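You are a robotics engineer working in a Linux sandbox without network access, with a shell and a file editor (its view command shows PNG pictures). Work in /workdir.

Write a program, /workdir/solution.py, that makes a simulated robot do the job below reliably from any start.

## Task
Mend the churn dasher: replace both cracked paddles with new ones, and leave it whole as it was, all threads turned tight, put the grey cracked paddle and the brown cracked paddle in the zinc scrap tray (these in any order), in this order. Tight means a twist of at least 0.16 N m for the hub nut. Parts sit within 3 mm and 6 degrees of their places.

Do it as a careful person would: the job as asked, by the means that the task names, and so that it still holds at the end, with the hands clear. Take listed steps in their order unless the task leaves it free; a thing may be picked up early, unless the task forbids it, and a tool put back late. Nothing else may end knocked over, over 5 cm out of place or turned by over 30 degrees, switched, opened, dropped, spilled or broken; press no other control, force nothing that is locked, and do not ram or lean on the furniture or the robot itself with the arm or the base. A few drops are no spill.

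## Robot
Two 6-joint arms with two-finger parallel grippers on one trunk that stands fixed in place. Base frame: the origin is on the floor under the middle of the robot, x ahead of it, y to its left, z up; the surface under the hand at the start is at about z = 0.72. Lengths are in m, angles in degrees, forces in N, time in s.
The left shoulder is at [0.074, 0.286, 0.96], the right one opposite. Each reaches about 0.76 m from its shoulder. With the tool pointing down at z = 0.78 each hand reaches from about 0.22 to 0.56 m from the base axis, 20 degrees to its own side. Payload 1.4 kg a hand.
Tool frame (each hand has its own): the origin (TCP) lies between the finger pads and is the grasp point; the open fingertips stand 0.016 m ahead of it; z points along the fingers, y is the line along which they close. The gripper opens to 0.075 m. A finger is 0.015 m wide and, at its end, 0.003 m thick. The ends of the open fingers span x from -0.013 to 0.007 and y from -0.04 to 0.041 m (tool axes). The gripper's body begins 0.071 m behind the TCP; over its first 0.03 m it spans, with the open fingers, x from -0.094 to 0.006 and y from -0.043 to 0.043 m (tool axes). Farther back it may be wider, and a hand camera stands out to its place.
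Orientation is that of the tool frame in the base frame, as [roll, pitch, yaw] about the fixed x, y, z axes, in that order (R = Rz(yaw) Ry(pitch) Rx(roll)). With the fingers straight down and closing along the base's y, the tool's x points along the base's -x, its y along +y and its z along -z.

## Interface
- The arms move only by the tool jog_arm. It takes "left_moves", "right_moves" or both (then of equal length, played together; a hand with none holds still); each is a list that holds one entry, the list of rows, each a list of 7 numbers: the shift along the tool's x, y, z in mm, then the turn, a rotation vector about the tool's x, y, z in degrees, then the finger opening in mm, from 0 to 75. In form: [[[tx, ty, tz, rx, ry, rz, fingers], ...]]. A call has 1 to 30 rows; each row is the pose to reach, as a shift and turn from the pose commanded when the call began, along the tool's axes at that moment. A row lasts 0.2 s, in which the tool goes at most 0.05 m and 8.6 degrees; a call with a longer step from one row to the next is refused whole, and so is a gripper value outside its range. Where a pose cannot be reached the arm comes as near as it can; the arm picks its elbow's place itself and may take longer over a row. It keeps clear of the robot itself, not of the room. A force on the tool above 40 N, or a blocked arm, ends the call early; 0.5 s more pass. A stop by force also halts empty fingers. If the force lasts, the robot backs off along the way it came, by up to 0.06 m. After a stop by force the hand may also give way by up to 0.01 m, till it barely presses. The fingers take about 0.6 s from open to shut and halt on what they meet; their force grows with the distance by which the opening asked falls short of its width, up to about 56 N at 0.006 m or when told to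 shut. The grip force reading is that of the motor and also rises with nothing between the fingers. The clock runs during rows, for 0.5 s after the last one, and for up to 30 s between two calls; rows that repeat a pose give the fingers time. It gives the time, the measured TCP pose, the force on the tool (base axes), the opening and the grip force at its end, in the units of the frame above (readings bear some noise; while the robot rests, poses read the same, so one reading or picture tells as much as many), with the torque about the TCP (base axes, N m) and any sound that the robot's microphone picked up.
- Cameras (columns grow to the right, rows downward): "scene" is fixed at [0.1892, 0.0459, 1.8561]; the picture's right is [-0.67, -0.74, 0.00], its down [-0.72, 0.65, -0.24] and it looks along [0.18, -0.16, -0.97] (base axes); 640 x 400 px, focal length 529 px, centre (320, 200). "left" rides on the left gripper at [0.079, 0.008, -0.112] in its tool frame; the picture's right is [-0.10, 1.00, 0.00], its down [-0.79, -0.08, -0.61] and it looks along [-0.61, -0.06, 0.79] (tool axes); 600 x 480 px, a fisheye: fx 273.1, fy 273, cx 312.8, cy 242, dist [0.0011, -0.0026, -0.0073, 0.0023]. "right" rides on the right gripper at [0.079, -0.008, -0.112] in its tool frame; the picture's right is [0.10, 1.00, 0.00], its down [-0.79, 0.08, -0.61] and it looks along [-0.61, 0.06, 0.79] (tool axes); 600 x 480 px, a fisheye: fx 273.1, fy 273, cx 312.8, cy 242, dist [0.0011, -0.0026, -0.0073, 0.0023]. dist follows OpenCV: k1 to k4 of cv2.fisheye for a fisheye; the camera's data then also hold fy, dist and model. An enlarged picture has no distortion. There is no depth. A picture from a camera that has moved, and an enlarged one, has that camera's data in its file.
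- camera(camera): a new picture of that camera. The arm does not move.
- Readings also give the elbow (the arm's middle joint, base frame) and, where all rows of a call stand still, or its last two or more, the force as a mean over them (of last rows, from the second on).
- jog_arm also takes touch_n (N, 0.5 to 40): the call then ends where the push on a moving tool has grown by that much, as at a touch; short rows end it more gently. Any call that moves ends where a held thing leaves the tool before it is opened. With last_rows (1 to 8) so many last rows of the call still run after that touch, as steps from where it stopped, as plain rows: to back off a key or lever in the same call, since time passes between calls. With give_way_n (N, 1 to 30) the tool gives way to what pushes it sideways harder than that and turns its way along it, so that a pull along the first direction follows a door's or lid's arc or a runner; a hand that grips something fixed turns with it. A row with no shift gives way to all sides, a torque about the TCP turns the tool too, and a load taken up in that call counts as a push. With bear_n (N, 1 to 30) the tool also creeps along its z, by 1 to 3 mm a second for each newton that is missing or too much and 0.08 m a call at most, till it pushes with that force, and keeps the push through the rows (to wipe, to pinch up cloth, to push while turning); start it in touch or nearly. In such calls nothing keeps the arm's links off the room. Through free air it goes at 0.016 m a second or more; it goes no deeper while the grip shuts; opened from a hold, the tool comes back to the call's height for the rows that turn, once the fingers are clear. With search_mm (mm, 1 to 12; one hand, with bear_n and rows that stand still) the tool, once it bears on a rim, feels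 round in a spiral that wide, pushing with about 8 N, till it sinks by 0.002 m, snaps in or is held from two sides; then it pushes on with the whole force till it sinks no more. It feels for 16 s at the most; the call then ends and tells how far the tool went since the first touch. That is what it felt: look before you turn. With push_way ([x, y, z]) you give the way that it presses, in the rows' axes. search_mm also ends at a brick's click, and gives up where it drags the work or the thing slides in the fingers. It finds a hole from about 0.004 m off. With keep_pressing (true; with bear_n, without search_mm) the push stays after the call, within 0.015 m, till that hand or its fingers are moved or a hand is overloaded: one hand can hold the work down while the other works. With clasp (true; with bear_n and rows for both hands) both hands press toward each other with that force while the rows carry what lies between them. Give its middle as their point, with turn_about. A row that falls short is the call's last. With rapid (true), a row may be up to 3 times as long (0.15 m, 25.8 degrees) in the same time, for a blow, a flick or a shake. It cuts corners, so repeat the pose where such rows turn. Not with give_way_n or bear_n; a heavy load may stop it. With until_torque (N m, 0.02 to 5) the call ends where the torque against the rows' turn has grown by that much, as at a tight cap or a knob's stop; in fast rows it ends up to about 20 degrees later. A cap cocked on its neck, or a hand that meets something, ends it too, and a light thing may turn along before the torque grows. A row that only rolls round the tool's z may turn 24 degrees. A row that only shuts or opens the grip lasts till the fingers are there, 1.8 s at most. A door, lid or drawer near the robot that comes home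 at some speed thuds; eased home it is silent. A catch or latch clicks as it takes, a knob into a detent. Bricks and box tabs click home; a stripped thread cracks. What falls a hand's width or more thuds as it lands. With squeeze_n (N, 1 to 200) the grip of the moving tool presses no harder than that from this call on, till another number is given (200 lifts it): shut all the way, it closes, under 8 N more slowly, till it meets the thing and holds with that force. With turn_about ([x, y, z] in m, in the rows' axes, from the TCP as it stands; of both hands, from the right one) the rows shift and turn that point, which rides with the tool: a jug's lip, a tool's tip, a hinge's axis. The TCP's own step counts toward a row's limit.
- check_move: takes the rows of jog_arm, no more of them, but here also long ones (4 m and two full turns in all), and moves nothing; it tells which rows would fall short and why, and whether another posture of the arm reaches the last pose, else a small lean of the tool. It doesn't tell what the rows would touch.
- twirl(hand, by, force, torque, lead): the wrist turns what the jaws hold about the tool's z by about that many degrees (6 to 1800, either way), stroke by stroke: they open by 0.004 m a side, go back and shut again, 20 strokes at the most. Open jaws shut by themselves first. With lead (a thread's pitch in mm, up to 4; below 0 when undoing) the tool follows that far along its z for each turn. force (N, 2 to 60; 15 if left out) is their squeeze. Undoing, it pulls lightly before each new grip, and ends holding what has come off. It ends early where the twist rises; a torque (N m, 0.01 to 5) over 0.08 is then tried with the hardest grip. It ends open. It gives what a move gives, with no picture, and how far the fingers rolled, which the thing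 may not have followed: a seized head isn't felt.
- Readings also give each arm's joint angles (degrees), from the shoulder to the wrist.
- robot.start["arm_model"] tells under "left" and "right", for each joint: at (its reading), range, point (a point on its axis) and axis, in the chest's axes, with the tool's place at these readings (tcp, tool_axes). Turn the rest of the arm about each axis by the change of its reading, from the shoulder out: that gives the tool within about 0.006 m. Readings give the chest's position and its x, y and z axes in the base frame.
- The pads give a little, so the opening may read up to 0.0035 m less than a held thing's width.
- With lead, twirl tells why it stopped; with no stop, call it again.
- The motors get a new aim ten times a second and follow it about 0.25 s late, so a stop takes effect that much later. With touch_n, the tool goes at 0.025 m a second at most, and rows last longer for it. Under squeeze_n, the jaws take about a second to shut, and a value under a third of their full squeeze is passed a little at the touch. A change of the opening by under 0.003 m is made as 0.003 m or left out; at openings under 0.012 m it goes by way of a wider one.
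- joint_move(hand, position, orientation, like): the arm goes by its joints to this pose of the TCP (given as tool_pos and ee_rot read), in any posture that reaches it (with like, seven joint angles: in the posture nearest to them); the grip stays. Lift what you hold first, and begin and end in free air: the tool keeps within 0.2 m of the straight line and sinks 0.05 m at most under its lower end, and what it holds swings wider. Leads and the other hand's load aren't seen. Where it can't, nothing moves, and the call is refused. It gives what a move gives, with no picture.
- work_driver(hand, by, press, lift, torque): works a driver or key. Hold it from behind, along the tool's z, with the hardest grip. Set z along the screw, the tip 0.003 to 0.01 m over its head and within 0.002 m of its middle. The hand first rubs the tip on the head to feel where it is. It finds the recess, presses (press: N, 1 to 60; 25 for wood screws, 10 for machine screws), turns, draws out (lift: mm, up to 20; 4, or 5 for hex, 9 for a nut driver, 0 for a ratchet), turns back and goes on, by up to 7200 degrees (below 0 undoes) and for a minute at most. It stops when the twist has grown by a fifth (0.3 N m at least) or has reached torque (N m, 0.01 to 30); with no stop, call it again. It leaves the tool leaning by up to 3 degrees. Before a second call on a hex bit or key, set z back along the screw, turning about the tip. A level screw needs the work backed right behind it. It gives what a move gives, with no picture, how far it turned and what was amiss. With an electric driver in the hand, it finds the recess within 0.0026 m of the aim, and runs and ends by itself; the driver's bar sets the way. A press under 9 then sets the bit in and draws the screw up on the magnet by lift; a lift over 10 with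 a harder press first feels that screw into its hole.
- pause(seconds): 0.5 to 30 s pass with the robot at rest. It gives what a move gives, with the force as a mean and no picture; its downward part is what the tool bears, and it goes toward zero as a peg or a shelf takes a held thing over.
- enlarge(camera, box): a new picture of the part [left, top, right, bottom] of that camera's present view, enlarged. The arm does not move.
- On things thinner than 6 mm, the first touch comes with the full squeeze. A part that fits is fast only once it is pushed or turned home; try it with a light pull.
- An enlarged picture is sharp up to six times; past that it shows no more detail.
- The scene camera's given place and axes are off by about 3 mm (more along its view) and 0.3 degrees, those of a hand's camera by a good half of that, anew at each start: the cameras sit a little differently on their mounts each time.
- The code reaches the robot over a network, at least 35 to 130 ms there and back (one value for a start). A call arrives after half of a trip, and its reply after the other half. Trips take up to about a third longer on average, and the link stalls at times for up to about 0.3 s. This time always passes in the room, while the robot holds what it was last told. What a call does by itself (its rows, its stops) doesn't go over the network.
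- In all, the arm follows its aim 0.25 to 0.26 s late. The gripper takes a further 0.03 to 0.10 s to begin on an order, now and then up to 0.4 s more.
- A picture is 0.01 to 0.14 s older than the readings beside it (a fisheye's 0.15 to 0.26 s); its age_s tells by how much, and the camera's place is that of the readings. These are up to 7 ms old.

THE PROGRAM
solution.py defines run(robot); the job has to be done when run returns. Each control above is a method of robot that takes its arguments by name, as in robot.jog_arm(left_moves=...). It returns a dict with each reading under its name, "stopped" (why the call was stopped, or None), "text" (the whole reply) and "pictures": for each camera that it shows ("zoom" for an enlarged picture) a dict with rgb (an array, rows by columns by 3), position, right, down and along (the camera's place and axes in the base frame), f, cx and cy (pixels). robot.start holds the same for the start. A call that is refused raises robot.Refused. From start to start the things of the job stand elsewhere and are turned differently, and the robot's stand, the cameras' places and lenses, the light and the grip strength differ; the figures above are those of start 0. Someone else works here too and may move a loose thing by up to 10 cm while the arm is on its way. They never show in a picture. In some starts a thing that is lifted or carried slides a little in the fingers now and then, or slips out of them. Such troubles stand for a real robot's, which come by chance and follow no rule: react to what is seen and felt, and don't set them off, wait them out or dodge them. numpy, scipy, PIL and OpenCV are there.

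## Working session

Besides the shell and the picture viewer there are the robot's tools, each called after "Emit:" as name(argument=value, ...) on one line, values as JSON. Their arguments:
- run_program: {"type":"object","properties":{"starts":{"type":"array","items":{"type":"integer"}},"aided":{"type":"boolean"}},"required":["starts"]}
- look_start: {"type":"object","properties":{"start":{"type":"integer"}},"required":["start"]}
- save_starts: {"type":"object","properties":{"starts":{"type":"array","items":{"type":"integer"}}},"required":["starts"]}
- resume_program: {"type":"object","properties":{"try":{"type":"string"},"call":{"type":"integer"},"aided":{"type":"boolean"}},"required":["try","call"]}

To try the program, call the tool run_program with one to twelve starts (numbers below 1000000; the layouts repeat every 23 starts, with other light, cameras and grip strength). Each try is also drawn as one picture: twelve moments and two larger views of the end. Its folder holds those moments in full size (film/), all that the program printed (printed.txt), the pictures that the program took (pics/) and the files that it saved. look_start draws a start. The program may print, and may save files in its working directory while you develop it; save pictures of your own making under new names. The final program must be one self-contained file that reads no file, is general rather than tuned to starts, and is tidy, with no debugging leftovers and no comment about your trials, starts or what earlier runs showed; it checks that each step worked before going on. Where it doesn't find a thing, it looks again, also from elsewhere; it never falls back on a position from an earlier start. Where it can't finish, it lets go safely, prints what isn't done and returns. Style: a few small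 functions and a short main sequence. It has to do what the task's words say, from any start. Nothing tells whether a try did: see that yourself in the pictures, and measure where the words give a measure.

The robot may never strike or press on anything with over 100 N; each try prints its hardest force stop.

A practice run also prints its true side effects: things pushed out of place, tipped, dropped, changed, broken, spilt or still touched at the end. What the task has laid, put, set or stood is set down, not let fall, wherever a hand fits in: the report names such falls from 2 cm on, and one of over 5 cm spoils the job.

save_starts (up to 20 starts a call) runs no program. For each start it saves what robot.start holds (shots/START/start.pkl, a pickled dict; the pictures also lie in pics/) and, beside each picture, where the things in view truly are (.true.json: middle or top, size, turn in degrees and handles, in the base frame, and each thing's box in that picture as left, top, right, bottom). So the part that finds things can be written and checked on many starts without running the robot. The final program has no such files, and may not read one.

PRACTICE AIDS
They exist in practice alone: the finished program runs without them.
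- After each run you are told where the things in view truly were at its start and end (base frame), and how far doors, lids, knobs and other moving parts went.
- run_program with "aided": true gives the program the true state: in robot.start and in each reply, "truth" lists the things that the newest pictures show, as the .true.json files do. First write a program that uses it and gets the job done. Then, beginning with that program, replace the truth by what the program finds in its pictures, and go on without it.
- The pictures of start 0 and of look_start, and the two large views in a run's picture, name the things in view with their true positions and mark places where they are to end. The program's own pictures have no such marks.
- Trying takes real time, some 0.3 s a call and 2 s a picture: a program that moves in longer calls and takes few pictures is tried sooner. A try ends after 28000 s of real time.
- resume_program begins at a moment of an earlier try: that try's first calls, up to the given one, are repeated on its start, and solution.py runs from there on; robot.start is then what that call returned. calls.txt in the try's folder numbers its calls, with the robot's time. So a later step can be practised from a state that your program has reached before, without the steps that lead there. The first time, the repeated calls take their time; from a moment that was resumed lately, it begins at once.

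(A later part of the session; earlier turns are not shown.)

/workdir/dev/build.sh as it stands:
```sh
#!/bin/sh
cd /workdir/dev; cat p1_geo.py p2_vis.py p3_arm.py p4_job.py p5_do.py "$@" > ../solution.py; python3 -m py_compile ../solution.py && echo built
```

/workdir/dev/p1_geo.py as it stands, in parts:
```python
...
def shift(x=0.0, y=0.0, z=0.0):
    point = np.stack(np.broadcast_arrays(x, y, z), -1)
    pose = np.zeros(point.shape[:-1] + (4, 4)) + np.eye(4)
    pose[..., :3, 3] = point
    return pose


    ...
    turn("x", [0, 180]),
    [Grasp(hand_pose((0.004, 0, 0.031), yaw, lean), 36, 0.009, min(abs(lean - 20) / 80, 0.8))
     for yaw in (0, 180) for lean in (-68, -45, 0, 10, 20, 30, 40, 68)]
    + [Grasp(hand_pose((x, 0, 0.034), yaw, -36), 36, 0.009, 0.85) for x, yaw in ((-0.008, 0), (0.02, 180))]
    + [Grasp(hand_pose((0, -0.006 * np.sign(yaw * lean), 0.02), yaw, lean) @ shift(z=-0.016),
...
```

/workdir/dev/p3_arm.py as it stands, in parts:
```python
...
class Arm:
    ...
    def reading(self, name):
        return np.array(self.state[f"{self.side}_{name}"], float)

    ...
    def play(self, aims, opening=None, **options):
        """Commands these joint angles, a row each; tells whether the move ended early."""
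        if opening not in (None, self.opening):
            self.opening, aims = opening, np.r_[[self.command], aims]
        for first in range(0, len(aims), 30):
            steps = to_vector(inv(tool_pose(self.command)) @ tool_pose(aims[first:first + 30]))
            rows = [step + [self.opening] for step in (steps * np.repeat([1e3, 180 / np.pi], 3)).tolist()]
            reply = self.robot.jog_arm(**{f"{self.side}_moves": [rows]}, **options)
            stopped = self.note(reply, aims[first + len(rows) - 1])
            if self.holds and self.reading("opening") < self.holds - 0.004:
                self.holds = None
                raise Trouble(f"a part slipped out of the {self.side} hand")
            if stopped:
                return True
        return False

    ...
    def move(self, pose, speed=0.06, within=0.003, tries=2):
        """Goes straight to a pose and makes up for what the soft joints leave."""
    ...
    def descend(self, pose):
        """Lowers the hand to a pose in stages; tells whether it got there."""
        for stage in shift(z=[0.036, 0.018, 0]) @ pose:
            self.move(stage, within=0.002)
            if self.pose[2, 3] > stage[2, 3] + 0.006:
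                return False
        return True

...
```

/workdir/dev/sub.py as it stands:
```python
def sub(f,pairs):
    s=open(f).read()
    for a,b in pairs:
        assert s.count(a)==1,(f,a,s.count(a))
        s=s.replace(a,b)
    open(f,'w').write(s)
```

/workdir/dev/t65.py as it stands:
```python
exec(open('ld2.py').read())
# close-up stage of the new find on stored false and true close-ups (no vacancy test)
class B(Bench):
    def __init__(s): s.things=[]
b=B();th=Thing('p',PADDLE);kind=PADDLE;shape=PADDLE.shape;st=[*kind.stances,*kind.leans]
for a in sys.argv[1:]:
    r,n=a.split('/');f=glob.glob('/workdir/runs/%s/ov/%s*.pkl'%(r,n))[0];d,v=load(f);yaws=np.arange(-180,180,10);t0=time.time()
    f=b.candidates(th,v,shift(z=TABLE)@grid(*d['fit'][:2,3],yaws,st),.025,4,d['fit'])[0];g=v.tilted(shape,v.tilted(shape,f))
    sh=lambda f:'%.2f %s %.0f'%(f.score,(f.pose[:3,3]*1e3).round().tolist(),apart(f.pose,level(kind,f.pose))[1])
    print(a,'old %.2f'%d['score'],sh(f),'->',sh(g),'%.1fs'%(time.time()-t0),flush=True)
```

```bash
cd /workdir/dev; sed -i 's/s.things=\[\]/s.things=[];s.tray=None/' t65.py; export OMP_NUM_THREADS=1; python3 t65.py 023_start223/{341,342,343,376,377,393,599,600,604,605,616,618,627,336,347,353,360} > o1.txt & python3 t65.py 023_start223/116 023_start222/140 023_start227/230 023_start224/{209,378} 022_start51/099 020_start208/201 020_start51/{118,121} 013_start2/383 013_start16/397 013_start20/{342,371} 015_start48/146 > o2.txt; wait; cat o1.txt; echo; cat o2.txt
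```

```text
023_start223/341 old 0.40 0.18 [319.0, -10.0, 752.0] 1 -> 0.23 [322.0, -8.0, 753.0] 7 2.8s
023_start223/342 old 0.38 0.22 [312.0, -14.0, 743.0] 26 -> 0.22 [312.0, -14.0, 743.0] 26 2.9s
023_start223/343 old 0.39 0.20 [313.0, -14.0, 740.0] 24 -> 0.20 [313.0, -14.0, 740.0] 24 2.1s
023_start223/376 old 0.41 0.15 [434.0, -113.0, 752.0] 0 -> 0.15 [434.0, -113.0, 752.0] 0 1.7s
023_start223/377 old 0.47 0.20 [440.0, -106.0, 765.0] 0 -> 0.20 [440.0, -106.0, 765.0] 0 1.7s
023_start223/393 old 0.40 0.26 [297.0, -24.0, 726.0] 1 -> 0.26 [297.0, -24.0, 726.0] 1 1.9s
023_start223/599 old 0.43 0.22 [441.0, -105.0, 765.0] 1 -> 0.22 [441.0, -105.0, 765.0] 1 1.8s
023_start223/600 old 0.43 0.18 [441.0, -103.0, 753.0] 1 -> 0.18 [441.0, -103.0, 753.0] 1 1.6s
023_start223/604 old 0.43 0.30 [298.0, -48.0, 752.0] 0 -> 0.30 [298.0, -48.0, 752.0] 0 1.7s
023_start223/605 old 0.51 0.23 [298.0, -47.0, 752.0] 0 -> 0.23 [298.0, -47.0, 752.0] 0 1.8s
023_start223/616 old 0.43 0.26 [306.0, -104.0, 733.0] 20 -> 0.26 [306.0, -104.0, 733.0] 20 2.1s
023_start223/618 old 0.43 0.29 [287.0, -120.0, 751.0] 2 -> 0.29 [287.0, -120.0, 751.0] 2 1.6s
023_start223/627 old 0.50 0.31 [300.0, -109.0, 752.0] 1 -> 0.39 [302.0, -110.0, 749.0] 3 1.7s
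023_start223/336 old 0.28 0.71 [377.0, -135.0, 746.0] 23 -> 0.71 [377.0, -135.0, 746.0] 23 2.2s
023_start223/347 old 0.30 0.21 [388.0, -135.0, 723.0] 0 -> 0.64 [377.0, -135.0, 747.0] 23 2.0s
023_start223/353 old 0.32 0.15 [398.0, -52.0, 747.0] 33 -> 0.15 [398.0, -52.0, 747.0] 33 2.0s
023_start223/360 old 0.39 0.20 [271.0, -27.0, 753.0] 0 -> 0.20 [271.0, -27.0, 753.0] 0 1.5s

023_start223/116 old 0.73 0.68 [510.0, -397.0, 724.0] 1 -> 0.68 [510.0, -397.0, 724.0] 1 2.1s
023_start222/140 old 0.74 0.49 [742.0, 396.0, 753.0] 1 -> 0.49 [742.0, 396.0, 753.0] 1 1.7s
023_start227/230 old 0.60 0.53 [327.0, 141.0, 750.0] 0 -> 0.53 [327.0, 141.0, 750.0] 0 2.0s
023_start224/209 old 0.70 0.70 [372.0, 140.0, 764.0] 1 -> 0.70 [372.0, 140.0, 764.0] 1 1.9s
023_start224/378 old 0.74 0.46 [272.0, -181.0, 752.0] 0 -> 0.60 [272.0, -182.0, 748.0] 0 1.4s
022_start51/099 old 0.60 0.57 [480.0, -347.0, 725.0] 1 -> 0.57 [480.0, -347.0, 725.0] 1 2.0s
020_start208/201 old 0.70 0.66 [461.0, 42.0, 725.0] 1 -> 0.66 [461.0, 42.0, 725.0] 1 2.1s
020_start51/118 old 0.50 0.20 [459.0, -246.0, 752.0] 2 -> 0.27 [459.0, -245.0, 757.0] 5 1.8s
020_start51/121 old 0.55 0.43 [614.0, -368.0, 750.0] 1 -> 0.43 [614.0, -368.0, 750.0] 1 1.8s
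013_start2/383 old 0.60 0.52 [367.0, -378.0, 725.0] 1 -> 0.52 [367.0, -378.0, 725.0] 1 2.2s
013_start16/397 old 0.64 0.74 [327.0, -59.0, 729.0] 1 -> 0.74 [327.0, -59.0, 729.0] 1 2.1s
013_start20/342 old 0.77 0.72 [393.0, -344.0, 726.0] 1 -> 0.72 [393.0, -344.0, 726.0] 1 2.6s
013_start20/371 old 0.79 0.77 [368.0, -242.0, 726.0] 0 -> 0.77 [368.0, -242.0, 726.0] 0 2.8s
015_start48/146 old 0.69 0.63 [367.0, -45.0, 766.0] 0 -> 0.63 [367.0, -45.0, 766.0] 0 1.9s
```

```bash
cd /workdir/dev; python3 - <<'E'
from sub import sub
sub('p1_geo.py',[('yaw, lean), 36, 0.009, min(','yaw, lean), 36, 0.011, min('),('yaw, -36), 36, 0.009, 0.85)','yaw, -36), 36, 0.011, 0.85)')])
sub('p3_arm.py',[('self.reading("opening") < self.holds - 0.004','self.reading("opening") < self.holds / 2')])
E
./build.sh rec.py; export OMP_NUM_THREADS=1; python3 mock.py $(seq 0 11) > m1.txt 2>&1 & python3 mock.py $(seq 12 22) > m2.txt 2>&1; wait; cut -c1-200 m1.txt m2.txt
```

```text
built
0  t 505 calls 237 pics 67 cpu 9.8 clear 9(overlook) link 82 margin 6 huR7 crR9 crR8 neL9 neR8 neL9 neR8 huR9 crR4 crR9 crL2 
1  t 466 calls 215 pics 63 cpu 10.9 clear 8(clear_away) link 53 margin 7 huR7 crR8 crR9 neL9 neR8 neL9 neR8 huR9 crR2 crR4 
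2  t 493 calls 225 pics 63 cpu 6.7 clear 9(overlook) link 92 margin 5 huR7 crR9 crR8 neL9 neR8 neL9 neR8 huR9 crL4 crR4 
3  t 476 calls 215 pics 63 cpu 8.7 clear 7(clear_away) link 78 margin 9 huR7 crR8 crR8 neL9 neR8 neL9 neR8 huR9 crR4 crR2 
4  t 478 calls 216 pics 63 cpu 8.7 clear 9(overlook) link 92 margin 8 huR7 crR8 crR8 neL9 neR8 neL9 neR8 huR9 crR4 crL4 
5  t 487 calls 223 pics 63 cpu 22.8 clear 9(overlook) link 73 margin 6 huR7 crR8 crR9 neL9 neR8 neL9 neR8 huR9 crR4 crR7^ 
6  t 484 calls 223 pics 63 cpu 6.6 clear 9(overlook) link 89 margin 5 huR7 crR9 crR8 neL8 neR8 neL9 neR8 huR9 crR4 crR4 
7  t 484 calls 223 pics 63 cpu 7.4 clear 9(overlook) link 63 margin 6 huR7 crR8 crR9 neL9 neR8 neL9 neR8 huR9 crR4 crR2 
8  t 483 calls 223 pics 63 cpu 16.4 clear 8(clear_away) link 75 margin 5 huR7 crR8 crR9 neL9 neR8 neL9 neR8 huR9 crR4 crR7^ 
9  t 476 calls 217 pics 63 cpu 6.6 clear 8(clear_away) link 70 margin 6 huR7 crR8 crR9 neL9 neR8 neL9 neR8 huR9 crR4 crR3 
10  t 476 calls 216 pics 63 cpu 6.2 clear 9(overlook) link 92 margin 5 huR7 crR8 crR9 neL9 neR8 neL9 neR8 huR9 crR4 crR3 
11  t 513 calls 251 pics 63 cpu 6.1 clear 7(clear_away) link 56 margin 5 huR7 crR8 crR8 neL9 neR8 neL9 neR8 huR9 crR4 crR4 
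12  t 474 calls 216 pics 63 cpu 6.9 clear 9(overlook) link 71 margin 5 huR7 crR8 crR9 neL9 neR8 neL9 neR8 huR9 crR4 crR3 
13  t 518 calls 260 pics 63 cpu 16.5 clear 9(overlook) link 72 margin 6 huR7 crR9 crL7 neL9 neR8 neL9 neR7 huR9 crL4 crL7^ 
14  t 527 calls 246 pics 67 cpu 8.4 clear 9(overlook) link 92 margin 6 huR7 crR8 crR8 neL8 neR8 neL9 neR8 huR9 crR7 crL4 crL4 
15  t 516 calls 260 pics 63 cpu 9.1 clear 9(overlook) link 68 margin 6 huR7 crR9 crL7 neL9 neR8 neL9 neR7 huR9 crL4 crL2 
16  t 483 calls 219 pics 63 cpu 10.3 clear 7(clear_away) link 50 margin 5 huR7 crR8 crR7 neL4 neR8 neL7 neR8 huR9 crL4 crR3 
17  t 520 calls 252 pics 63 cpu 7.3 clear 9(overlook) link 92 margin 6 huR7 crR8 crR9 neL9 neR8 neL9 neR8 huR9 crR3 crL4 
18  t 480 calls 223 pics 63 cpu 6.3 clear 9(overlook) link 89 margin 5 huR7 crR9 crR9 neL9 neR8 neL9 neR8 huR9 crR4 crR3 
19  t 484 calls 217 pics 63 cpu 10.5 clear 9(overlook) link 67 margin 9 huR7 crR8 crL7 neL9 neR8 neL9 neR8 huR9 crL3 crR3 
20  t 516 calls 260 pics 63 cpu 10.7 clear 9(overlook) link 72 margin 6 huR7 crR9 crL7 neL9 neR8 neL9 neR7 huR9 crL4 crL3 
21  t 482 calls 217 pics 63 cpu 7.0 clear 9(overlook) link 92 margin 6 huR7 crR9 crL7 neL9 neR8 neL9 neR8 huR9 crL4 crR0 
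22  t 518 calls 260 pics 63 cpu 9.2 clear 9(overlook) link 92 margin 6 huR7 crR8 crL7 neL9 neR8 neL9 neR7 huR9 crL4 crL4 
```

Emit:
run_program(starts=[222,223,224,231,232,233,234,235,236,237,238,239])

```text
start 222: the program ran to its end; ended at 652 s after 386 calls; force stops 0; side effects: none; picture: runs/024_start222/film.png
truly, at the start (base frame, m): paddle middle [0.388, 0.266, 0.777], turned -23.0 degrees; paddle middle [0.537, -0.162, 0.809], turned -45.0 degrees; paddle middle [0.537, -0.098, 0.809], turned 45.0 degrees; paddle middle [0.364, 0.211, 0.777], turned -23.0 degrees; hub nut middle [0.505, -0.13, 0.866], turned -90.0 degrees; cracked paddle middle [0.473, -0.162, 0.809], turned -135.0 degrees; cracked paddle middle [0.473, -0.098, 0.809], turned 135.0 degrees; scrap tray top [0.641, 0.08, 0.724], turned -128.0 degrees; paddle rest middle [0.376, 0.238, 0.737], turned -113.0 degrees; dasher hub middle [0.505, -0.13, 0.795], turned -90.0 degrees; zinc scrap tray middle [0.641, 0.08, 0.735], turned -128.0 degrees
truly, at the end (base frame, m): paddle middle [0.474, -0.098, 0.809], turned 135.0 degrees; paddle middle [0.537, -0.162, 0.809], turned -45.0 degrees; paddle middle [0.537, -0.098, 0.809], turned 45.0 degrees; paddle middle [0.474, -0.162, 0.809], turned -135.0 degrees; hub nut middle [0.505, -0.13, 0.866], turned 152.0 degrees; cracked paddle middle [0.673, 0.111, 0.73], turned 52.0 degrees; cracked paddle middle [0.616, 0.047, 0.73], turned 52.0 degrees; scrap tray top [0.641, 0.08, 0.724], turned -128.0 degrees; paddle rest middle [0.376, 0.239, 0.737], turned -113.0 degrees
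The dasher is mended and the cracked paddles lie in the tray.
calls 387 t 651.9

start 223: the program ran to its end; ended at 615 s after 357 calls; force stops 0; side effects: none; picture: runs/024_start223/film.png
truly, at the start (base frame, m): paddle middle [0.371, 0.248, 0.777], turned -30.0 degrees; paddle middle [0.487, -0.312, 0.809], turned -45.0 degrees; paddle middle [0.487, -0.248, 0.809], turned 45.0 degrees; paddle middle [0.341, 0.196, 0.777], turned -30.0 degrees; hub nut middle [0.455, -0.28, 0.866], turned -90.0 degrees; cracked paddle middle [0.423, -0.312, 0.809], turned -135.0 degrees; cracked paddle middle [0.423, -0.248, 0.809], turned 135.0 degrees; scrap tray top [0.352, -0.076, 0.724], turned -20.0 degrees; paddle rest middle [0.356, 0.222, 0.737], turned -120.0 degrees; dasher hub middle [0.455, -0.28, 0.795], turned -90.0 degrees
truly, at the end (base frame, m): paddle middle [0.424, -0.248, 0.809], turned 135.0 degrees; paddle middle [0.487, -0.312, 0.809], turned -45.0 degrees; paddle middle [0.487, -0.248, 0.809], turned 45.0 degrees; paddle middle [0.424, -0.312, 0.809], turned -135.0 degrees; hub nut middle [0.455, -0.28, 0.866], turned -107.0 degrees; cracked paddle middle [0.393, -0.089, 0.73], turned -21.0 degrees; cracked paddle middle [0.328, -0.042, 0.73], turned -20.0 degrees; scrap tray top [0.352, -0.076, 0.724], turned -20.0 degrees; dasher hub middle [0.455, -0.28, 0.795], turned -90.0 degrees; paddle rest middle [0.355, 0.221, 0.737], turned -120.0 degrees; green t-shirt middle [0.411, 0.825, 0.722], its own corners (two of the hem, then the upper outer ends) [[0.18, 0.992, 0.722], [0.18, 0.659, 0.722], [0.526, 0.573, 0.723], [0.526, 1.077, 0.723]], the middle of its top edge [0.614, 0.825, 0.722], 100% lying open
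The dasher is mended and the cracked paddles lie in the tray.
calls 358 t 615.0

start 224: the program ran to its end; ended at 684 s after 400 calls; force stops 1, the hardest at 40 N; side effects: none; picture: runs/024_start224/film.png
truly, at the start (base frame, m): paddle middle [0.557, 0.184, 0.777], turned -19.0 degrees; paddle middle [0.587, -0.362, 0.809], turned -45.0 degrees; paddle middle [0.587, -0.298, 0.809], turned 45.0 degrees; paddle middle [0.537, 0.128, 0.777], turned -19.0 degrees; hub nut middle [0.555, -0.33, 0.866], turned -90.0 degrees; cracked paddle middle [0.523, -0.362, 0.809], turned -135.0 degrees; cracked paddle middle [0.523, -0.298, 0.809], turned 135.0 degrees; scrap tray top [0.484, -0.095, 0.724], turned -160.0 degrees; dasher hub middle [0.555, -0.33, 0.795], turned -90.0 degrees; zinc scrap tray middle [0.484, -0.095, 0.735], turned -160.0 degrees; paddle rest middle [0.547, 0.156, 0.737], turned -109.0 degrees
truly, at the end (base frame, m): paddle middle [0.524, -0.298, 0.809], turned 135.0 degrees; paddle middle [0.587, -0.362, 0.809], turned -45.0 degrees; paddle middle [0.587, -0.298, 0.809], turned 45.0 degrees; paddle middle [0.523, -0.362, 0.809], turned -135.0 degrees; hub nut middle [0.555, -0.33, 0.865], turned 173.0 degrees; cracked paddle middle [0.519, -0.055, 0.73], turned 18.0 degrees; cracked paddle middle [0.445, -0.11, 0.73], turned 21.0 degrees; scrap tray top [0.483, -0.09, 0.724], turned -159.0 degrees; dasher hub middle [0.555, -0.33, 0.795], turned -90.0 degrees
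! 131 247 a part slipped out of the right hand
! 351 615 the right hand met something
The dasher is mended and the cracked paddles lie in the tray.
calls 401 t 683.9

start 231: the program ran to its end; ended at 595 s after 352 calls; force stops 0; side effects: none; picture: runs/024_start231/film.png
truly, at the start (base frame, m): paddle middle [0.506, 0.214, 0.777], turned -31.0 degrees; paddle middle [0.487, -0.362, 0.809], turned -45.0 degrees; paddle middle [0.487, -0.298, 0.809], turned 45.0 degrees; paddle middle [0.475, 0.163, 0.777], turned -31.0 degrees; hub nut middle [0.455, -0.33, 0.866], turned -90.0 degrees; cracked paddle middle [0.423, -0.362, 0.809], turned -135.0 degrees; cracked paddle middle [0.423, -0.298, 0.809], turned 135.0 degrees; scrap tray top [0.583, -0.128, 0.724], turned 86.0 degrees; paddle rest middle [0.49, 0.188, 0.737], turned -121.0 degrees; dasher hub middle [0.455, -0.33, 0.795], turned -90.0 degrees
truly, at the end (base frame, m): paddle middle [0.424, -0.298, 0.809], turned 135.0 degrees; paddle middle [0.487, -0.362, 0.809], turned -45.0 degrees; paddle middle [0.487, -0.298, 0.809], turned 45.0 degrees; paddle middle [0.423, -0.361, 0.809], turned -135.0 degrees; hub nut middle [0.455, -0.33, 0.866], turned -68.0 degrees; cracked paddle middle [0.581, -0.166, 0.73], turned 85.0 degrees; cracked paddle middle [0.582, -0.085, 0.73], turned -94.0 degrees; scrap tray top [0.583, -0.128, 0.724], turned 86.0 degrees; dasher hub middle [0.455, -0.33, 0.795], turned -90.0 degrees; green t-shirt middle [0.411, 0.775, 0.722], its own corners (two of the hem, then the upper outer ends) [[0.18, 0.942, 0.722], [0.18, 0.609, 0.722], [0.526, 0.523, 0.723], [0.526, 1.027, 0.723]], the middle of its top edge [0.614, 0.775, 0.722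], 100% lying open
The dasher is mended and the cracked paddles lie in the tray.
calls 353 t 594.6

start 232: the program ran to its end; ended at 639 s after 362 calls; force stops 0; side effects: none; picture: runs/024_start232/film.png
truly, at the start (base frame, m): paddle middle [0.487, 0.169, 0.777], turned 13.0 degrees; paddle middle [0.537, -0.362, 0.809], turned -45.0 degrees; paddle middle [0.537, -0.298, 0.809], turned 45.0 degrees; paddle middle [0.5, 0.111, 0.777], turned 13.0 degrees; hub nut middle [0.505, -0.33, 0.866], turned -90.0 degrees; cracked paddle middle [0.473, -0.362, 0.809], turned -135.0 degrees; cracked paddle middle [0.473, -0.298, 0.809], turned 135.0 degrees; scrap tray top [0.486, -0.121, 0.724], turned -113.0 degrees; paddle rest middle [0.493, 0.14, 0.737], turned -77.0 degrees; zinc scrap tray middle [0.486, -0.121, 0.735], turned -113.0 degrees; dasher hub middle [0.505, -0.33, 0.795], turned -90.0 degrees
truly, at the end (base frame, m): paddle middle [0.474, -0.298, 0.809], turned 135.0 degrees; paddle middle [0.537, -0.362, 0.809], turned -45.0 degrees; paddle middle [0.537, -0.298, 0.809], turned 45.0 degrees; paddle middle [0.474, -0.362, 0.809], turned -135.0 degrees; hub nut middle [0.505, -0.33, 0.866], turned 129.0 degrees; cracked paddle middle [0.465, -0.163, 0.73], turned 66.0 degrees; cracked paddle middle [0.499, -0.078, 0.73], turned -114.0 degrees; scrap tray top [0.488, -0.122, 0.724], turned -113.0 degrees; dasher hub middle [0.505, -0.33, 0.795], turned -90.0 degrees; green t-shirt middle [0.461, 0.775, 0.722], its own corners (two of the hem, then the upper outer ends) [[0.23, 0.942, 0.722], [0.23, 0.609, 0.722], [0.576, 0.523, 0.723], [0.576, 1.027, 0.723]], the middle of its top edge [0.664, 0.775, 0.722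], 100% lying open
The dasher is mended and the cracked paddles lie in the tray.
calls 363 t 639.1

start 233: the program ran to its end; ended at 642 s after 358 calls; force stops 0; side effects: none; picture: runs/024_start233/film.png
truly, at the start (base frame, m): paddle middle [0.539, 0.236, 0.777], turned -23.0 degrees; paddle middle [0.487, -0.262, 0.809], turned -45.0 degrees; paddle middle [0.487, -0.198, 0.809], turned 45.0 degrees; paddle middle [0.516, 0.18, 0.777], turned -23.0 degrees; hub nut middle [0.455, -0.23, 0.866], turned -90.0 degrees; cracked paddle middle [0.423, -0.262, 0.809], turned -135.0 degrees; cracked paddle middle [0.423, -0.198, 0.809], turned 135.0 degrees; scrap tray top [0.315, -0.016, 0.724], turned -143.0 degrees; dasher hub middle [0.455, -0.23, 0.795], turned -90.0 degrees; zinc scrap tray middle [0.315, -0.016, 0.735], turned -143.0 degrees; paddle rest middle [0.527, 0.208, 0.737], turned -113.0 degrees
truly, at the end (base frame, m): paddle middle [0.424, -0.198, 0.809], turned 135.0 degrees; paddle middle [0.487, -0.262, 0.809], turned -45.0 degrees; paddle middle [0.487, -0.198, 0.809], turned 45.0 degrees; paddle middle [0.423, -0.262, 0.809], turned -135.0 degrees; hub nut middle [0.455, -0.23, 0.866], turned 70.0 degrees; cracked paddle middle [0.27, -0.036, 0.73], turned 36.0 degrees; cracked paddle middle [0.346, 0.004, 0.73], turned 37.0 degrees; scrap tray top [0.316, -0.015, 0.724], turned -143.0 degrees; dasher hub middle [0.455, -0.23, 0.795], turned -90.0 degrees
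The dasher is mended and the cracked paddles lie in the tray.
calls 359 t 641.6

start 234: the program ran to its end; ended at 627 s after 358 calls; force stops 0; side effects: none; picture: runs/024_start234/film.png
truly, at the start (base frame, m): paddle middle [0.513, 0.265, 0.777], turned 3.0 degrees; paddle middle [0.487, -0.312, 0.809], turned -45.0 degrees; paddle middle [0.487, -0.248, 0.809], turned 45.0 degrees; paddle middle [0.516, 0.205, 0.777], turned 3.0 degrees; hub nut middle [0.455, -0.28, 0.866], turned -90.0 degrees; cracked paddle middle [0.423, -0.312, 0.809], turned -135.0 degrees; cracked paddle middle [0.423, -0.248, 0.809], turned 135.0 degrees; scrap tray top [0.464, -0.053, 0.724], turned -135.0 degrees; paddle rest middle [0.514, 0.235, 0.737], turned -87.0 degrees; dasher hub middle [0.455, -0.28, 0.795], turned -90.0 degrees
truly, at the end (base frame, m): paddle middle [0.424, -0.248, 0.809], turned 135.0 degrees; paddle middle [0.487, -0.312, 0.809], turned -45.0 degrees; paddle middle [0.487, -0.248, 0.809], turned 45.0 degrees; paddle middle [0.423, -0.312, 0.809], turned -135.0 degrees; hub nut middle [0.455, -0.28, 0.866], turned 67.0 degrees; cracked paddle middle [0.427, -0.082, 0.73], turned 45.0 degrees; cracked paddle middle [0.496, -0.035, 0.73], turned -134.0 degrees; scrap tray top [0.464, -0.053, 0.724], turned -135.0 degrees; dasher hub middle [0.455, -0.28, 0.795], turned -90.0 degrees; green t-shirt middle [0.411, 0.825, 0.722], its own corners (two of the hem, then the upper outer ends) [[0.18, 0.992, 0.722], [0.18, 0.659, 0.722], [0.526, 0.573, 0.723], [0.526, 1.077, 0.723]], the middle of its top edge [0.614, 0.825, 0.722], 100% lying open
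The dasher is mended and the cracked paddles lie in the tray.
calls 359 t 627.3

start 235: the program ran to its end; ended at 676 s after 394 calls; force stops 0; side effects: none; picture: runs/024_start235/film.png
truly, at the start (base frame, m): paddle middle [0.518, 0.263, 0.777], turned 14.0 degrees; paddle middle [0.537, -0.262, 0.809], turned -45.0 degrees; paddle middle [0.537, -0.198, 0.809], turned 45.0 degrees; paddle middle [0.532, 0.205, 0.777], turned 14.0 degrees; hub nut middle [0.505, -0.23, 0.866], turned -90.0 degrees; cracked paddle middle [0.473, -0.262, 0.809], turned -135.0 degrees; cracked paddle middle [0.473, -0.198, 0.809], turned 135.0 degrees; scrap tray top [0.521, -0.026, 0.724], turned -14.0 degrees; paddle rest middle [0.525, 0.234, 0.737], turned -76.0 degrees
truly, at the end (base frame, m): paddle middle [0.474, -0.198, 0.809], turned 135.0 degrees; paddle middle [0.537, -0.262, 0.809], turned -45.0 degrees; paddle middle [0.537, -0.198, 0.809], turned 45.0 degrees; paddle middle [0.473, -0.262, 0.809], turned -135.0 degrees; hub nut middle [0.505, -0.23, 0.866], turned 130.0 degrees; cracked paddle middle [0.477, -0.009, 0.73], turned -12.0 degrees; cracked paddle middle [0.558, -0.05, 0.73], turned 76.0 degrees; scrap tray top [0.524, -0.026, 0.724], turned -14.0 degrees; dasher hub middle [0.505, -0.23, 0.795], turned -90.0 degrees
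The dasher is mended and the cracked paddles lie in the tray.
calls 395 t 675.6

start 236: the program ran to its end; ended at 615 s after 370 calls; force stops 0; side effects: none; picture: runs/024_start236/film.png
truly, at the start (base frame, m): paddle middle [0.575, 0.231, 0.777], turned 8.0 degrees; paddle middle [0.537, -0.312, 0.809], turned -45.0 degrees; paddle middle [0.537, -0.248, 0.809], turned 45.0 degrees; paddle middle [0.583, 0.172, 0.777], turned 8.0 degrees; hub nut middle [0.505, -0.28, 0.866], turned -90.0 degrees; cracked paddle middle [0.473, -0.312, 0.809], turned -135.0 degrees; cracked paddle middle [0.473, -0.248, 0.809], turned 135.0 degrees; scrap tray top [0.45, -0.067, 0.724], turned -108.0 degrees; paddle rest middle [0.578, 0.201, 0.737], turned -82.0 degrees; dasher hub middle [0.505, -0.28, 0.795], turned -90.0 degrees
truly, at the end (base frame, m): paddle middle [0.474, -0.248, 0.809], turned 135.0 degrees; paddle middle [0.537, -0.312, 0.809], turned -45.0 degrees; paddle middle [0.537, -0.248, 0.809], turned 45.0 degrees; paddle middle [0.473, -0.312, 0.809], turned -135.0 degrees; hub nut middle [0.505, -0.28, 0.866], turned 127.0 degrees; cracked paddle middle [0.436, -0.103, 0.73], turned 71.0 degrees; cracked paddle middle [0.475, -0.028, 0.73], turned -108.0 degrees; scrap tray top [0.452, -0.065, 0.724], turned -108.0 degrees; dasher hub middle [0.505, -0.28, 0.795], turned -90.0 degrees
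The dasher is mended and the cracked paddles lie in the tray.
calls 371 t 615.2

start 237: the program ran to its end; ended at 657 s after 386 calls; force stops 0; side effects: none; picture: runs/024_start237/film.png
truly, at the start (base frame, m): paddle middle [0.375, 0.293, 0.777], turned 18.0 degrees; paddle middle [0.537, -0.262, 0.809], turned -45.0 degrees; paddle middle [0.537, -0.198, 0.809], turned 45.0 degrees; paddle middle [0.393, 0.236, 0.777], turned 18.0 degrees; hub nut middle [0.505, -0.23, 0.866], turned -90.0 degrees; cracked paddle middle [0.473, -0.262, 0.809], turned -135.0 degrees; cracked paddle middle [0.473, -0.198, 0.809], turned 135.0 degrees; scrap tray top [0.572, 0.014, 0.724], turned -42.0 degrees; paddle rest middle [0.384, 0.264, 0.737], turned -72.0 degrees; zinc scrap tray middle [0.572, 0.014, 0.735], turned -42.0 degrees; dasher hub middle [0.505, -0.23, 0.795], turned -90.0 degrees
truly, at the end (base frame, m): paddle middle [0.474, -0.198, 0.809], turned 135.0 degrees; paddle middle [0.537, -0.262, 0.809], turned -45.0 degrees; paddle middle [0.538, -0.199, 0.809], turned 43.0 degrees; paddle middle [0.473, -0.262, 0.809], turned -135.0 degrees; hub nut middle [0.505, -0.23, 0.866], turned 158.0 degrees; cracked paddle middle [0.552, 0.037, 0.73], turned -41.0 degrees; cracked paddle middle [0.622, 0.007, 0.73], turned 138.0 degrees; scrap tray top [0.574, 0.015, 0.724], turned -42.0 degrees; paddle rest middle [0.384, 0.264, 0.737], turned -72.0 degrees; dasher hub middle [0.505, -0.23, 0.795], turned -90.0 degrees
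The dasher is mended and the cracked paddles lie in the tray.
calls 387 t 657.4

start 238: the program ran to its end; ended at 659 s after 381 calls; force stops 0; side effects: none; picture: runs/024_start238/film.png
truly, at the start (base frame, m): paddle middle [0.391, 0.247, 0.777], turned -35.0 degrees; paddle middle [0.537, -0.262, 0.809], turned -45.0 degrees; paddle middle [0.537, -0.198, 0.809], turned 45.0 degrees; paddle middle [0.356, 0.198, 0.777], turned -35.0 degrees; hub nut middle [0.505, -0.23, 0.866], turned -90.0 degrees; cracked paddle middle [0.473, -0.262, 0.809], turned -135.0 degrees; cracked paddle middle [0.473, -0.198, 0.809], turned 135.0 degrees; scrap tray top [0.587, -0.055, 0.724], turned 179.0 degrees; paddle rest middle [0.373, 0.222, 0.737], turned -125.0 degrees; zinc scrap tray middle [0.587, -0.055, 0.735], turned 179.0 degrees; dasher hub middle [0.505, -0.23, 0.795], turned -90.0 degrees
truly, at the end (base frame, m): paddle middle [0.474, -0.198, 0.809], turned 135.0 degrees; paddle middle [0.537, -0.262, 0.809], turned -45.0 degrees; paddle middle [0.537, -0.198, 0.809], turned 45.0 degrees; paddle middle [0.473, -0.261, 0.809], turned -135.0 degrees; hub nut middle [0.505, -0.23, 0.866], turned 130.0 degrees; cracked paddle middle [0.581, -0.06, 0.742], turned -77.0 degrees; cracked paddle middle [0.567, -0.052, 0.73], turned 120.0 degrees; scrap tray top [0.587, -0.054, 0.724], turned 178.0 degrees; paddle rest middle [0.373, 0.223, 0.737], turned -125.0 degrees; dasher hub middle [0.505, -0.23, 0.795], turned -90.0 degrees
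! 355 616 the fingers missed the grey paddle
The dasher is mended and the cracked paddles lie in the tray.
calls 382 t 659.0

start 239: the program ran to its end; ended at 647 s after 376 calls; force stops 0; side effects: none; picture: runs/024_start239/film.png
truly, at the start (base frame, m): paddle middle [0.458, 0.363, 0.777], turned -25.0 degrees; paddle middle [0.487, -0.212, 0.809], turned -45.0 degrees; paddle middle [0.487, -0.148, 0.809], turned 45.0 degrees; paddle middle [0.433, 0.309, 0.777], turned -25.0 degrees; hub nut middle [0.455, -0.18, 0.866], turned -90.0 degrees; cracked paddle middle [0.423, -0.212, 0.809], turned -135.0 degrees; cracked paddle middle [0.423, -0.148, 0.809], turned 135.0 degrees; scrap tray top [0.372, 0.04, 0.724], turned 122.0 degrees; zinc scrap tray middle [0.372, 0.04, 0.735], turned 122.0 degrees; paddle rest middle [0.445, 0.336, 0.737], turned -115.0 degrees; dasher hub middle [0.455, -0.18, 0.795], turned -90.0 degrees
truly, at the end (base frame, m): paddle middle [0.424, -0.148, 0.809], turned 135.0 degrees; paddle middle [0.486, -0.212, 0.809], turned -45.0 degrees; paddle middle [0.487, -0.148, 0.809], turned 45.0 degrees; paddle middle [0.423, -0.211, 0.809], turned -135.0 degrees; hub nut middle [0.455, -0.18, 0.866], turned 153.0 degrees; cracked paddle middle [0.363, 0.084, 0.73], turned -56.0 degrees; cracked paddle middle [0.397, 0.008, 0.73], turned -59.0 degrees; scrap tray top [0.379, 0.045, 0.724], turned 125.0 degrees; paddle rest middle [0.445, 0.336, 0.737], turned -115.0 degrees; dasher hub middle [0.455, -0.18, 0.795], turned -90.0 degrees
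The dasher is mended and the cracked paddles lie in the tray.
calls 377 t 646.5
```

```bash
cd /workdir/dev; mkdir -p old/v10; cp p*.py old/v10/; export OMP_NUM_THREADS=1; python3 rp.py 024_start224/ & python3 rp.py 024_start238/; wait; cat lg.sh; grep -a -B8 -A8 '!!!' ../runs/024_start224/log.txt | cut -c1-230; echo; grep -a -B14 -A14 '!!!' ../runs/024_start238/log.txt | cut -c1-230
```

```text
The dasher is mended and the cracked paddles lie in the tray.
The dasher is mended and the cracked paddles lie in the tray.
#!/bin/sh
# lg.sh RUN from to : log lines between call numbers
awk -v a=$2 -v b=$3 '{ if ($1 ~ /^[0-9]+$/) n=$1; if (n>=a && n<=b) print }' /workdir/runs/$1/log.txt | sed -e 's/ cpu [0-9.]*//' -e 's/ mount (.*//' -e 's/TRUE-EST/T-E/' -e 's/  */ /g' -e 's/stopped in row/STOP/' | cut -c1-${4:-215}
120 232.0 r move<descend<pick<take_out 2 [521.5 -297.1 840.4|-179.6 20.3 135.3] err (-0.3 -2.1 1.5|-0.1 0.2 -0.1) q [67.] F [-0.  1.  4.] Mz 0.04 op 36.0   
121 232.8 r move<descend<pick<take_out 1 [522.0 -294.5 838.7|-179.8 20.4 135.0] err (0.1 0.5 -0.3|-0.0 -0.0 -0.3) q [67.] F [ 1. -0.  1.] Mz 0.07 op 35.9   
122 233.7 r fingers<pick<take_out 1 [521.4 -294.7 838.1|-179.5 20.8 135.2] err (-0.5 0.3 -0.9|-0.5 -0.0 -0.2) q [67.] F [0. 0. 2.] Mz 0.01 op 8.0   
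123 236.7 r pick<take_out 12 [522.0 -294.2 943.9|-179.3 20.5 135.5] err (0.6 0.5 -4.2|0.1 0.3 0.2) q [48.] F [-2. -0. -1.] Mz -0.02 op 8.0   
  INSPECT brown paddle  #125 [0.67 0.61 0.6 ] n187 d(0.0 0.2 0.2|0.0 0.1 -0.3)   cpu 0.6 
126 242.3 r travel<set_down<take_out 15 [334.6 -450.7 841.6|-180.0 20.1 150.5] err (-1.4 2.2 -3.3|0.1 0.4 0.2) q [115.] F [-0.  1.  1.] Mz -0.02 op 8.0   
  INSPECT brown paddle  #128 [0.7  0.65 0.63] n193 d(-1.4 0.8 -4.9|0.9 1.4 0.0)   cpu 0.6 
129 245.4 r move<set_down<take_out 4 [356.3 -462.6 824.2|180.0 26.8 150.4] err (19.7 -9.5 12.5|-2.2 -4.1 0.2) q [118.] F [ 1. -2.  6.] Mz 0.05 op 5.0   
!!! a part slipped out of the right hand
130 247.3 r set_down<take_out 7 [337.4 -455.1 790.4|-179.9 22.7 150.4] err (0.9 -2.0 -2.3|-0.3 -0.5 0.1) q [121.] F [-0.  1.  0.] Mz -0.05 op 0.0 stopped in row 7 (right hand): the held thing left the tool; the commanded pose is n
131 249.9 r withdraw<travel<overlook<outlooks< 10 [240.7 -499.2 980.2|179.9 -0.0 150.0] err (0.7 0.8 0.2|0.1 -0.0 0.0) q [83.] F [ 2. -2.  1.] Mz -0.02 op 0.0   
134 254.0 r travel<overlook<outlooks<find 5 [341.2 -449.8 923.3|180.0 15.5 166.0] err (0.0 0.2 3.3|-0.1 -0.5 -0.1) q [97.] F [ 2. -2.  0.] Mz 0.00 op 74.6   
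  FIND brown paddle  #136 [0.22 0.2  0.18] n94 d(-13.7 -1.5 -0.1|0.2 -1.6 175.5) #137 [0.63 0.62 0.17] n162 d(9.4 27.4 -24.4|-25.2 124.5 123.2)   cpu 15.8 [292.3 -367.6 726.0|-90.0 3.0 98.8]
===== fit_new 0 at call 137
138 275.3 r withdraw<travel<pick<fit_new 5 [240.2 -500.2 980.3|-180.0 -0.2 150.2] err (0.2 -0.2 0.3|0.1 0.1 0.2) q [83.] F [-1.  1.  0.] Mz -0.06 op 74.6   
139 280.1 l travel<pick<fit_new 18 [534.3 127.8 867.3|179.3 20.0 160.4] err (0.0 -0.0 1.1|0.5 -0.1 -0.1) q [45.] F [-3.  1.  0.] Mz -0.04 op 36.0   
  LOOK paddle rest  #141 [0.58 0.57 0.31] n725 d(-0.4 -0.9 -0.3|-0.2 0.1 0.0)   cpu 0.9 off [ 0.1  1.  -0.2 -2.   1.9  3.1] mount (-0.6 -1.5 -2.1|0.2 -0.0 0.0)
--
343 605.2 r back_off<tighten<screw_on_nut 3 [550.6 -328.4 937.4|179.7 17.8 163.1] err (-0.1 -1.1 -0.5|-0.0 -0.1 -0.1) q [36.] F [-5.  0. -3.] Mz -0.03 op 60.1   
===== scrap 1 at call 343
344 609.3 r travel<pick<scrap 11 [310.3 -362.2 795.3|-177.2 -0.0 -171.0] err (-1.5 0.7 -0.7|0.2 0.1 0.1) q [113.] F [-1.  1.  1.] Mz -0.05 op 75.0   
  LOOK brown paddle  #346 [0.64 0.54 0.19] n266 d(-1.5 1.1 1.1|-0.2 0.9 -0.1)   cpu 0.4 
347 612.1 r move<descend<pick<scrap 3 [308.1 -363.9 772.0|-176.9 -1.4 -171.2] err (-2.5 -1.0 -0.8|-0.1 0.5 0.0) q [114.] F [-0. -1.  1.] Mz -0.03 op 75.0   
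348 612.8 r move<descend<pick<scrap 1 [312.9 -362.4 772.8|-176.9 -0.6 -171.2] err (2.3 0.5 0.1|-0.0 -0.4 0.1) q [113.] F [-1. -0. -1.] Mz 0.00 op 75.0   
349 613.8 r move<descend<pick<scrap 2 [310.7 -361.5 754.9|-177.1 -0.9 -171.4] err (0.1 1.4 0.1|0.2 0.1 -0.2) q [114.] F [ 0. -0.  1.] Mz 0.00 op 75.0   
350 615.0 r move<descend<pick<scrap 2 [309.5 -363.5 741.0|-177.1 -1.0 -171.6] err (-1.1 -0.6 4.2|0.1 0.2 -0.4) q [114.] F [ 0. -0.  2.] Mz -0.01 op 74.9 stopped in row 2 (right hand): the force on the tool passed its limit at 40 N
!!! the right hand met something
351 619.1 r withdraw<travel<pick<scrap 12 [239.7 -500.1 982.0|179.9 0.2 149.8] err (-0.3 -0.1 2.0|0.0 -0.2 -0.2) q [83.] F [ 3. -1.  2.] Mz 0.02 op 75.0   
354 623.0 r travel<pick<scrap 9 [310.5 -363.5 796.5|-177.1 -1.2 -171.3] err (-0.3 -1.7 -0.2|0.1 0.3 -0.0) q [112.] F [-1. -1.  2.] Mz 0.00 op 75.0   
  LOOK brown paddle  #356 [0.65 0.5  0.19] n266 d(-0.2 -0.2 0.0|-0.1 0.4 0.1)   cpu 0.5 
357 625.9 r move<descend<pick<scrap 3 [309.1 -363.9 772.6|-176.8 -1.6 -170.9] err (-1.4 -0.8 -0.0|-0.2 0.2 0.3) q [113.] F [-1. -0.  2.] Mz 0.00 op 75.0   
358 626.8 r move<descend<pick<scrap 2 [309.9 -362.3 754.3|-177.1 -1.3 -171.4] err (-0.6 0.8 -0.3|0.1 -0.1 -0.2) q [114.] F [-2. -1.  1.] Mz 0.00 op 75.0   
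359 627.8 r move<descend<pick<scrap 2 [310.7 -361.8 741.1|-177.0 -1.3 -171.2] err (0.1 1.2 4.4|0.1 -0.1 0.0) q [114.] F [-3.  1.  8.] Mz -0.02 op 75.0   
360 628.5 r move<descend<pick<scrap 1 [310.7 -362.3 740.8|-177.0 -1.4 -171.0] err (0.2 0.7 4.2|0.1 0.0 0.2) q [114.] F [-1.  1.  8.] Mz -0.03 op 75.0   
361 629.9 r fingers<pick<scrap 1 [310.6 -361.6 740.6|-177.3 -1.3 -171.1] err (0.1 1.4 3.9|0.4 -0.0 0.1) q [114.] F [-2.  1.  8.] Mz 0.01 op 64.4   

340 594.8 r fingers<release<set_down<scrap 1 [541.0 -65.5 743.8|-177.3 28.1 -149.2] err (1.5 -0.8 1.1|0.0 -0.3 -0.2) q [63.] F [-0.  0.  2.] Mz -0.01 op 74.9   
341 596.0 r back_off<release<set_down<scrap 3 [542.3 -65.3 774.9|-177.3 28.5 -149.2] err (1.3 0.2 1.1|0.2 -0.4 0.0) q [62.] F [-0.  0. -2.] Mz 0.01 op 74.9   
342 597.2 r back_off<release<set_down<scrap 3 [532.9 -70.7 799.5|-176.8 27.8 -149.1] err (0.5 -1.2 -2.0|-0.5 -0.0 -0.1) q [64.] F [3. 2. 0.] Mz -0.01 op 74.9   
  LOOK brown paddle  #344 [0.75] n264 d(0.5 0.2 1.2|-0.1 0.8 0.7)   cpu 0.4 
===== scrap 0 at call 344
345 607.0 r travel<pick<scrap 22 [502.6 -447.5 847.0|178.4 -61.3 61.1] err (-1.2 -5.9 4.4|-0.6 -0.4 -0.3) q [52.] F [-0.  2.  2.] Mz 0.05 op 74.9   
  LOOK grey paddle  #347 [0.75 0.35 0.33] n263 d(-3.4 0.4 -0.8|1.0 -0.1 -0.5)   cpu 0.5 
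348 610.3 r move<descend<pick<scrap 4 [507.5 -426.1 826.2|-179.5 -62.5 59.3] err (-1.6 0.3 -2.0|-0.1 -0.1 0.2) q [57.] F [-0. -1.  1.] Mz 0.04 op 74.9   
349 611.1 r move<descend<pick<scrap 1 [509.8 -424.9 827.0|-179.3 -62.5 59.2] err (0.7 1.6 -1.2|-0.0 -0.0 0.3) q [57.] F [-1.  1. -1.] Mz 0.05 op 74.9   
350 612.1 r move<descend<pick<scrap 2 [513.2 -427.9 823.4|178.9 -64.3 59.9] err (4.1 -1.4 13.2|1.1 -1.6 -0.7) q [57.] F [-3.  6.  3.] Mz 0.04 op 74.9   
351 613.0 r move<descend<pick<scrap 2 [512.8 -428.0 822.9|-179.8 -64.2 58.7] err (3.7 -1.5 12.7|1.3 -1.1 -0.6) q [56.] F [-0.  1.  4.] Mz 0.01 op 74.9   
352 613.8 r fingers<pick<scrap 1 [512.9 -428.1 822.8|-180.0 -64.2 58.8] err (3.8 -1.6 12.7|1.3 -1.2 -0.7) q [56.] F [-1.  1.  3.] Mz 0.01 op 74.9   
353 615.0 r back_off<pick<scrap 3 [512.4 -427.1 851.3|179.6 -64.3 59.3] err (-0.4 1.0 -1.5|-0.0 -0.2 0.1) q [57.] F [ 4. -2. -1.] Mz 0.01 op 74.9   
354 616.2 r back_off<pick<scrap 3 [504.1 -443.0 870.7|-179.8 -64.1 58.7] err (0.5 0.5 -0.9|-0.0 0.1 0.1) q [53.] F [ 0.  1. -1.] Mz -0.02 op 74.9   
!!! the fingers missed the grey paddle
355 622.6 r withdraw<travel<pick<scrap 10 [239.4 -498.1 980.4|-179.8 0.5 149.7] err (-0.6 1.9 0.4|-0.4 -0.3 -0.3) q [82.] F [ 3. -2.  2.] Mz -0.08 op 74.9   
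358 627.0 r travel<pick<scrap 11 [502.3 -440.4 842.7|179.9 -62.1 59.8] err (2.2 1.4 1.3|-0.6 -0.1 0.3) q [54.] F [-1. -1. -0.] Mz 0.06 op 74.9   
  LOOK grey paddle  #360 [0.74 0.55 0.45] n264 d(-0.2 1.7 -0.1|0.1 0.0 -0.1)   cpu 0.4 
361 630.0 r move<descend<pick<scrap 3 [506.7 -423.4 824.4|-177.6 -62.5 57.1] err (-2.1 1.4 -3.7|0.3 0.6 -0.2) q [59.] F [0. 0. 0.] Mz 0.01 op 74.9   
362 630.8 r move<descend<pick<scrap 1 [510.4 -426.3 830.8|-179.5 -62.7 59.1] err (1.6 -1.5 2.7|-0.0 -0.2 0.0) q [57.] F [ 0.  0. -2.] Mz -0.03 op 74.9   
363 632.0 r move<descend<pick<scrap 3 [507.8 -424.0 809.0|-179.1 -62.9 58.5] err (-1.1 0.8 -1.1|0.2 -0.1 -0.2) q [58.] F [-3.  2.  1.] Mz 0.02 op 74.9   
364 633.0 r move<descend<pick<scrap 2 [509.3 -424.6 792.8|-179.9 -62.5 59.3] err (0.5 0.2 0.7|-0.3 -0.3 -0.1) q [57.] F [-3.  2.  2.] Mz 0.00 op 74.9   
365 634.5 r fingers<pick<scrap 1 [510.8 -425.0 793.1|179.9 -62.5 59.6] err (1.9 -0.2 1.0|-0.3 -0.4 0.0) q [56.] F [-2.  2.  1.] Mz -0.01 op 64.4   
366 636.3 r pick<scrap 6 [508.8 -423.0 838.6|-178.3 -62.6 58.2] err (-1.9 2.0 -4.5|0.5 0.6 0.2) q [58.] F [ 2. -2. -1.] Mz -0.01 op 64.4   
  INSPECT grey paddle  #368 [0.7  0.45 0.44] n251 d(0.1 -0.1 -0.1|0.1 0.1 0.0)   cpu 0.7 
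369 643.0 r travel<set_down<scrap 21 [545.1 -69.8 795.8|177.2 27.1 -167.3] err (-2.3 -3.1 -4.2|-0.5 0.7 -0.0) q [58.] F [1. 1. 1.] Mz 0.01 op 64.4   
  INSPECT grey paddle  #371 [0.66 0.32 0.3 ] n251 d(0.0 -0.0 -0.8|-0.0 1.4 -0.0)   cpu 0.8 
  LOOK scrap tray  #372 [0.51 0.5  0.47] n75 d(3.1 2.5 -0.7|0.2 0.1 -0.3)   cpu 0.3 
373 646.2 r move<set_down<scrap 2 [547.8 -66.8 780.0|176.9 28.7 -167.8] err (-2.2 -2.6 -0.2|-0.2 0.8 -0.0) q [61.] F [-2. -1.  2.] Mz 0.02 op 64.4   
```

```bash
cd /workdir/dev; python3 - <<'E'
from sub import sub
sub('p3_arm.py',[('''        for stage in shift(z=[0.036, 0.018, 0]) @ pose:
            self.move(stage, within=0.002)
''','''        for stage, speed in zip(shift(z=[0.036, 0.018, 0]) @ pose, (0.06, 0.06, 0.025)):
            self.move(stage, speed, 0.002)
''')])
E
./build.sh rec.py; cd ../runs; grep -l "left the tool" */calls.txt 2>/dev/null | wc -l; grep -c "slipped" */printed.txt | grep -v ":0" | tr '\n' ' '; echo; head -5 024_start224/calls.txt; grep -n "left the tool" 024_start224/calls.txt | cut -c1-200
```

```text
built
0
013_start0/printed.txt:1 013_start11/printed.txt:1 013_start13/printed.txt:1 015_start48/printed.txt:1 018_start129/printed.txt:1 020_start200/printed.txt:1 020_start204/printed.txt:1 020_start208/printed.txt:2 020_start51/printed.txt:1 022_start51/printed.txt:1 023_start222/printed.txt:1 023_start223/printed.txt:1 023_start224/printed.txt:1 024_start224/printed.txt:1 
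1 1.3 s joint_move
2 2.6 s joint_move
3 2.6 s enlarge
4 8.2 s enlarge
5 8.8 s enlarge
```

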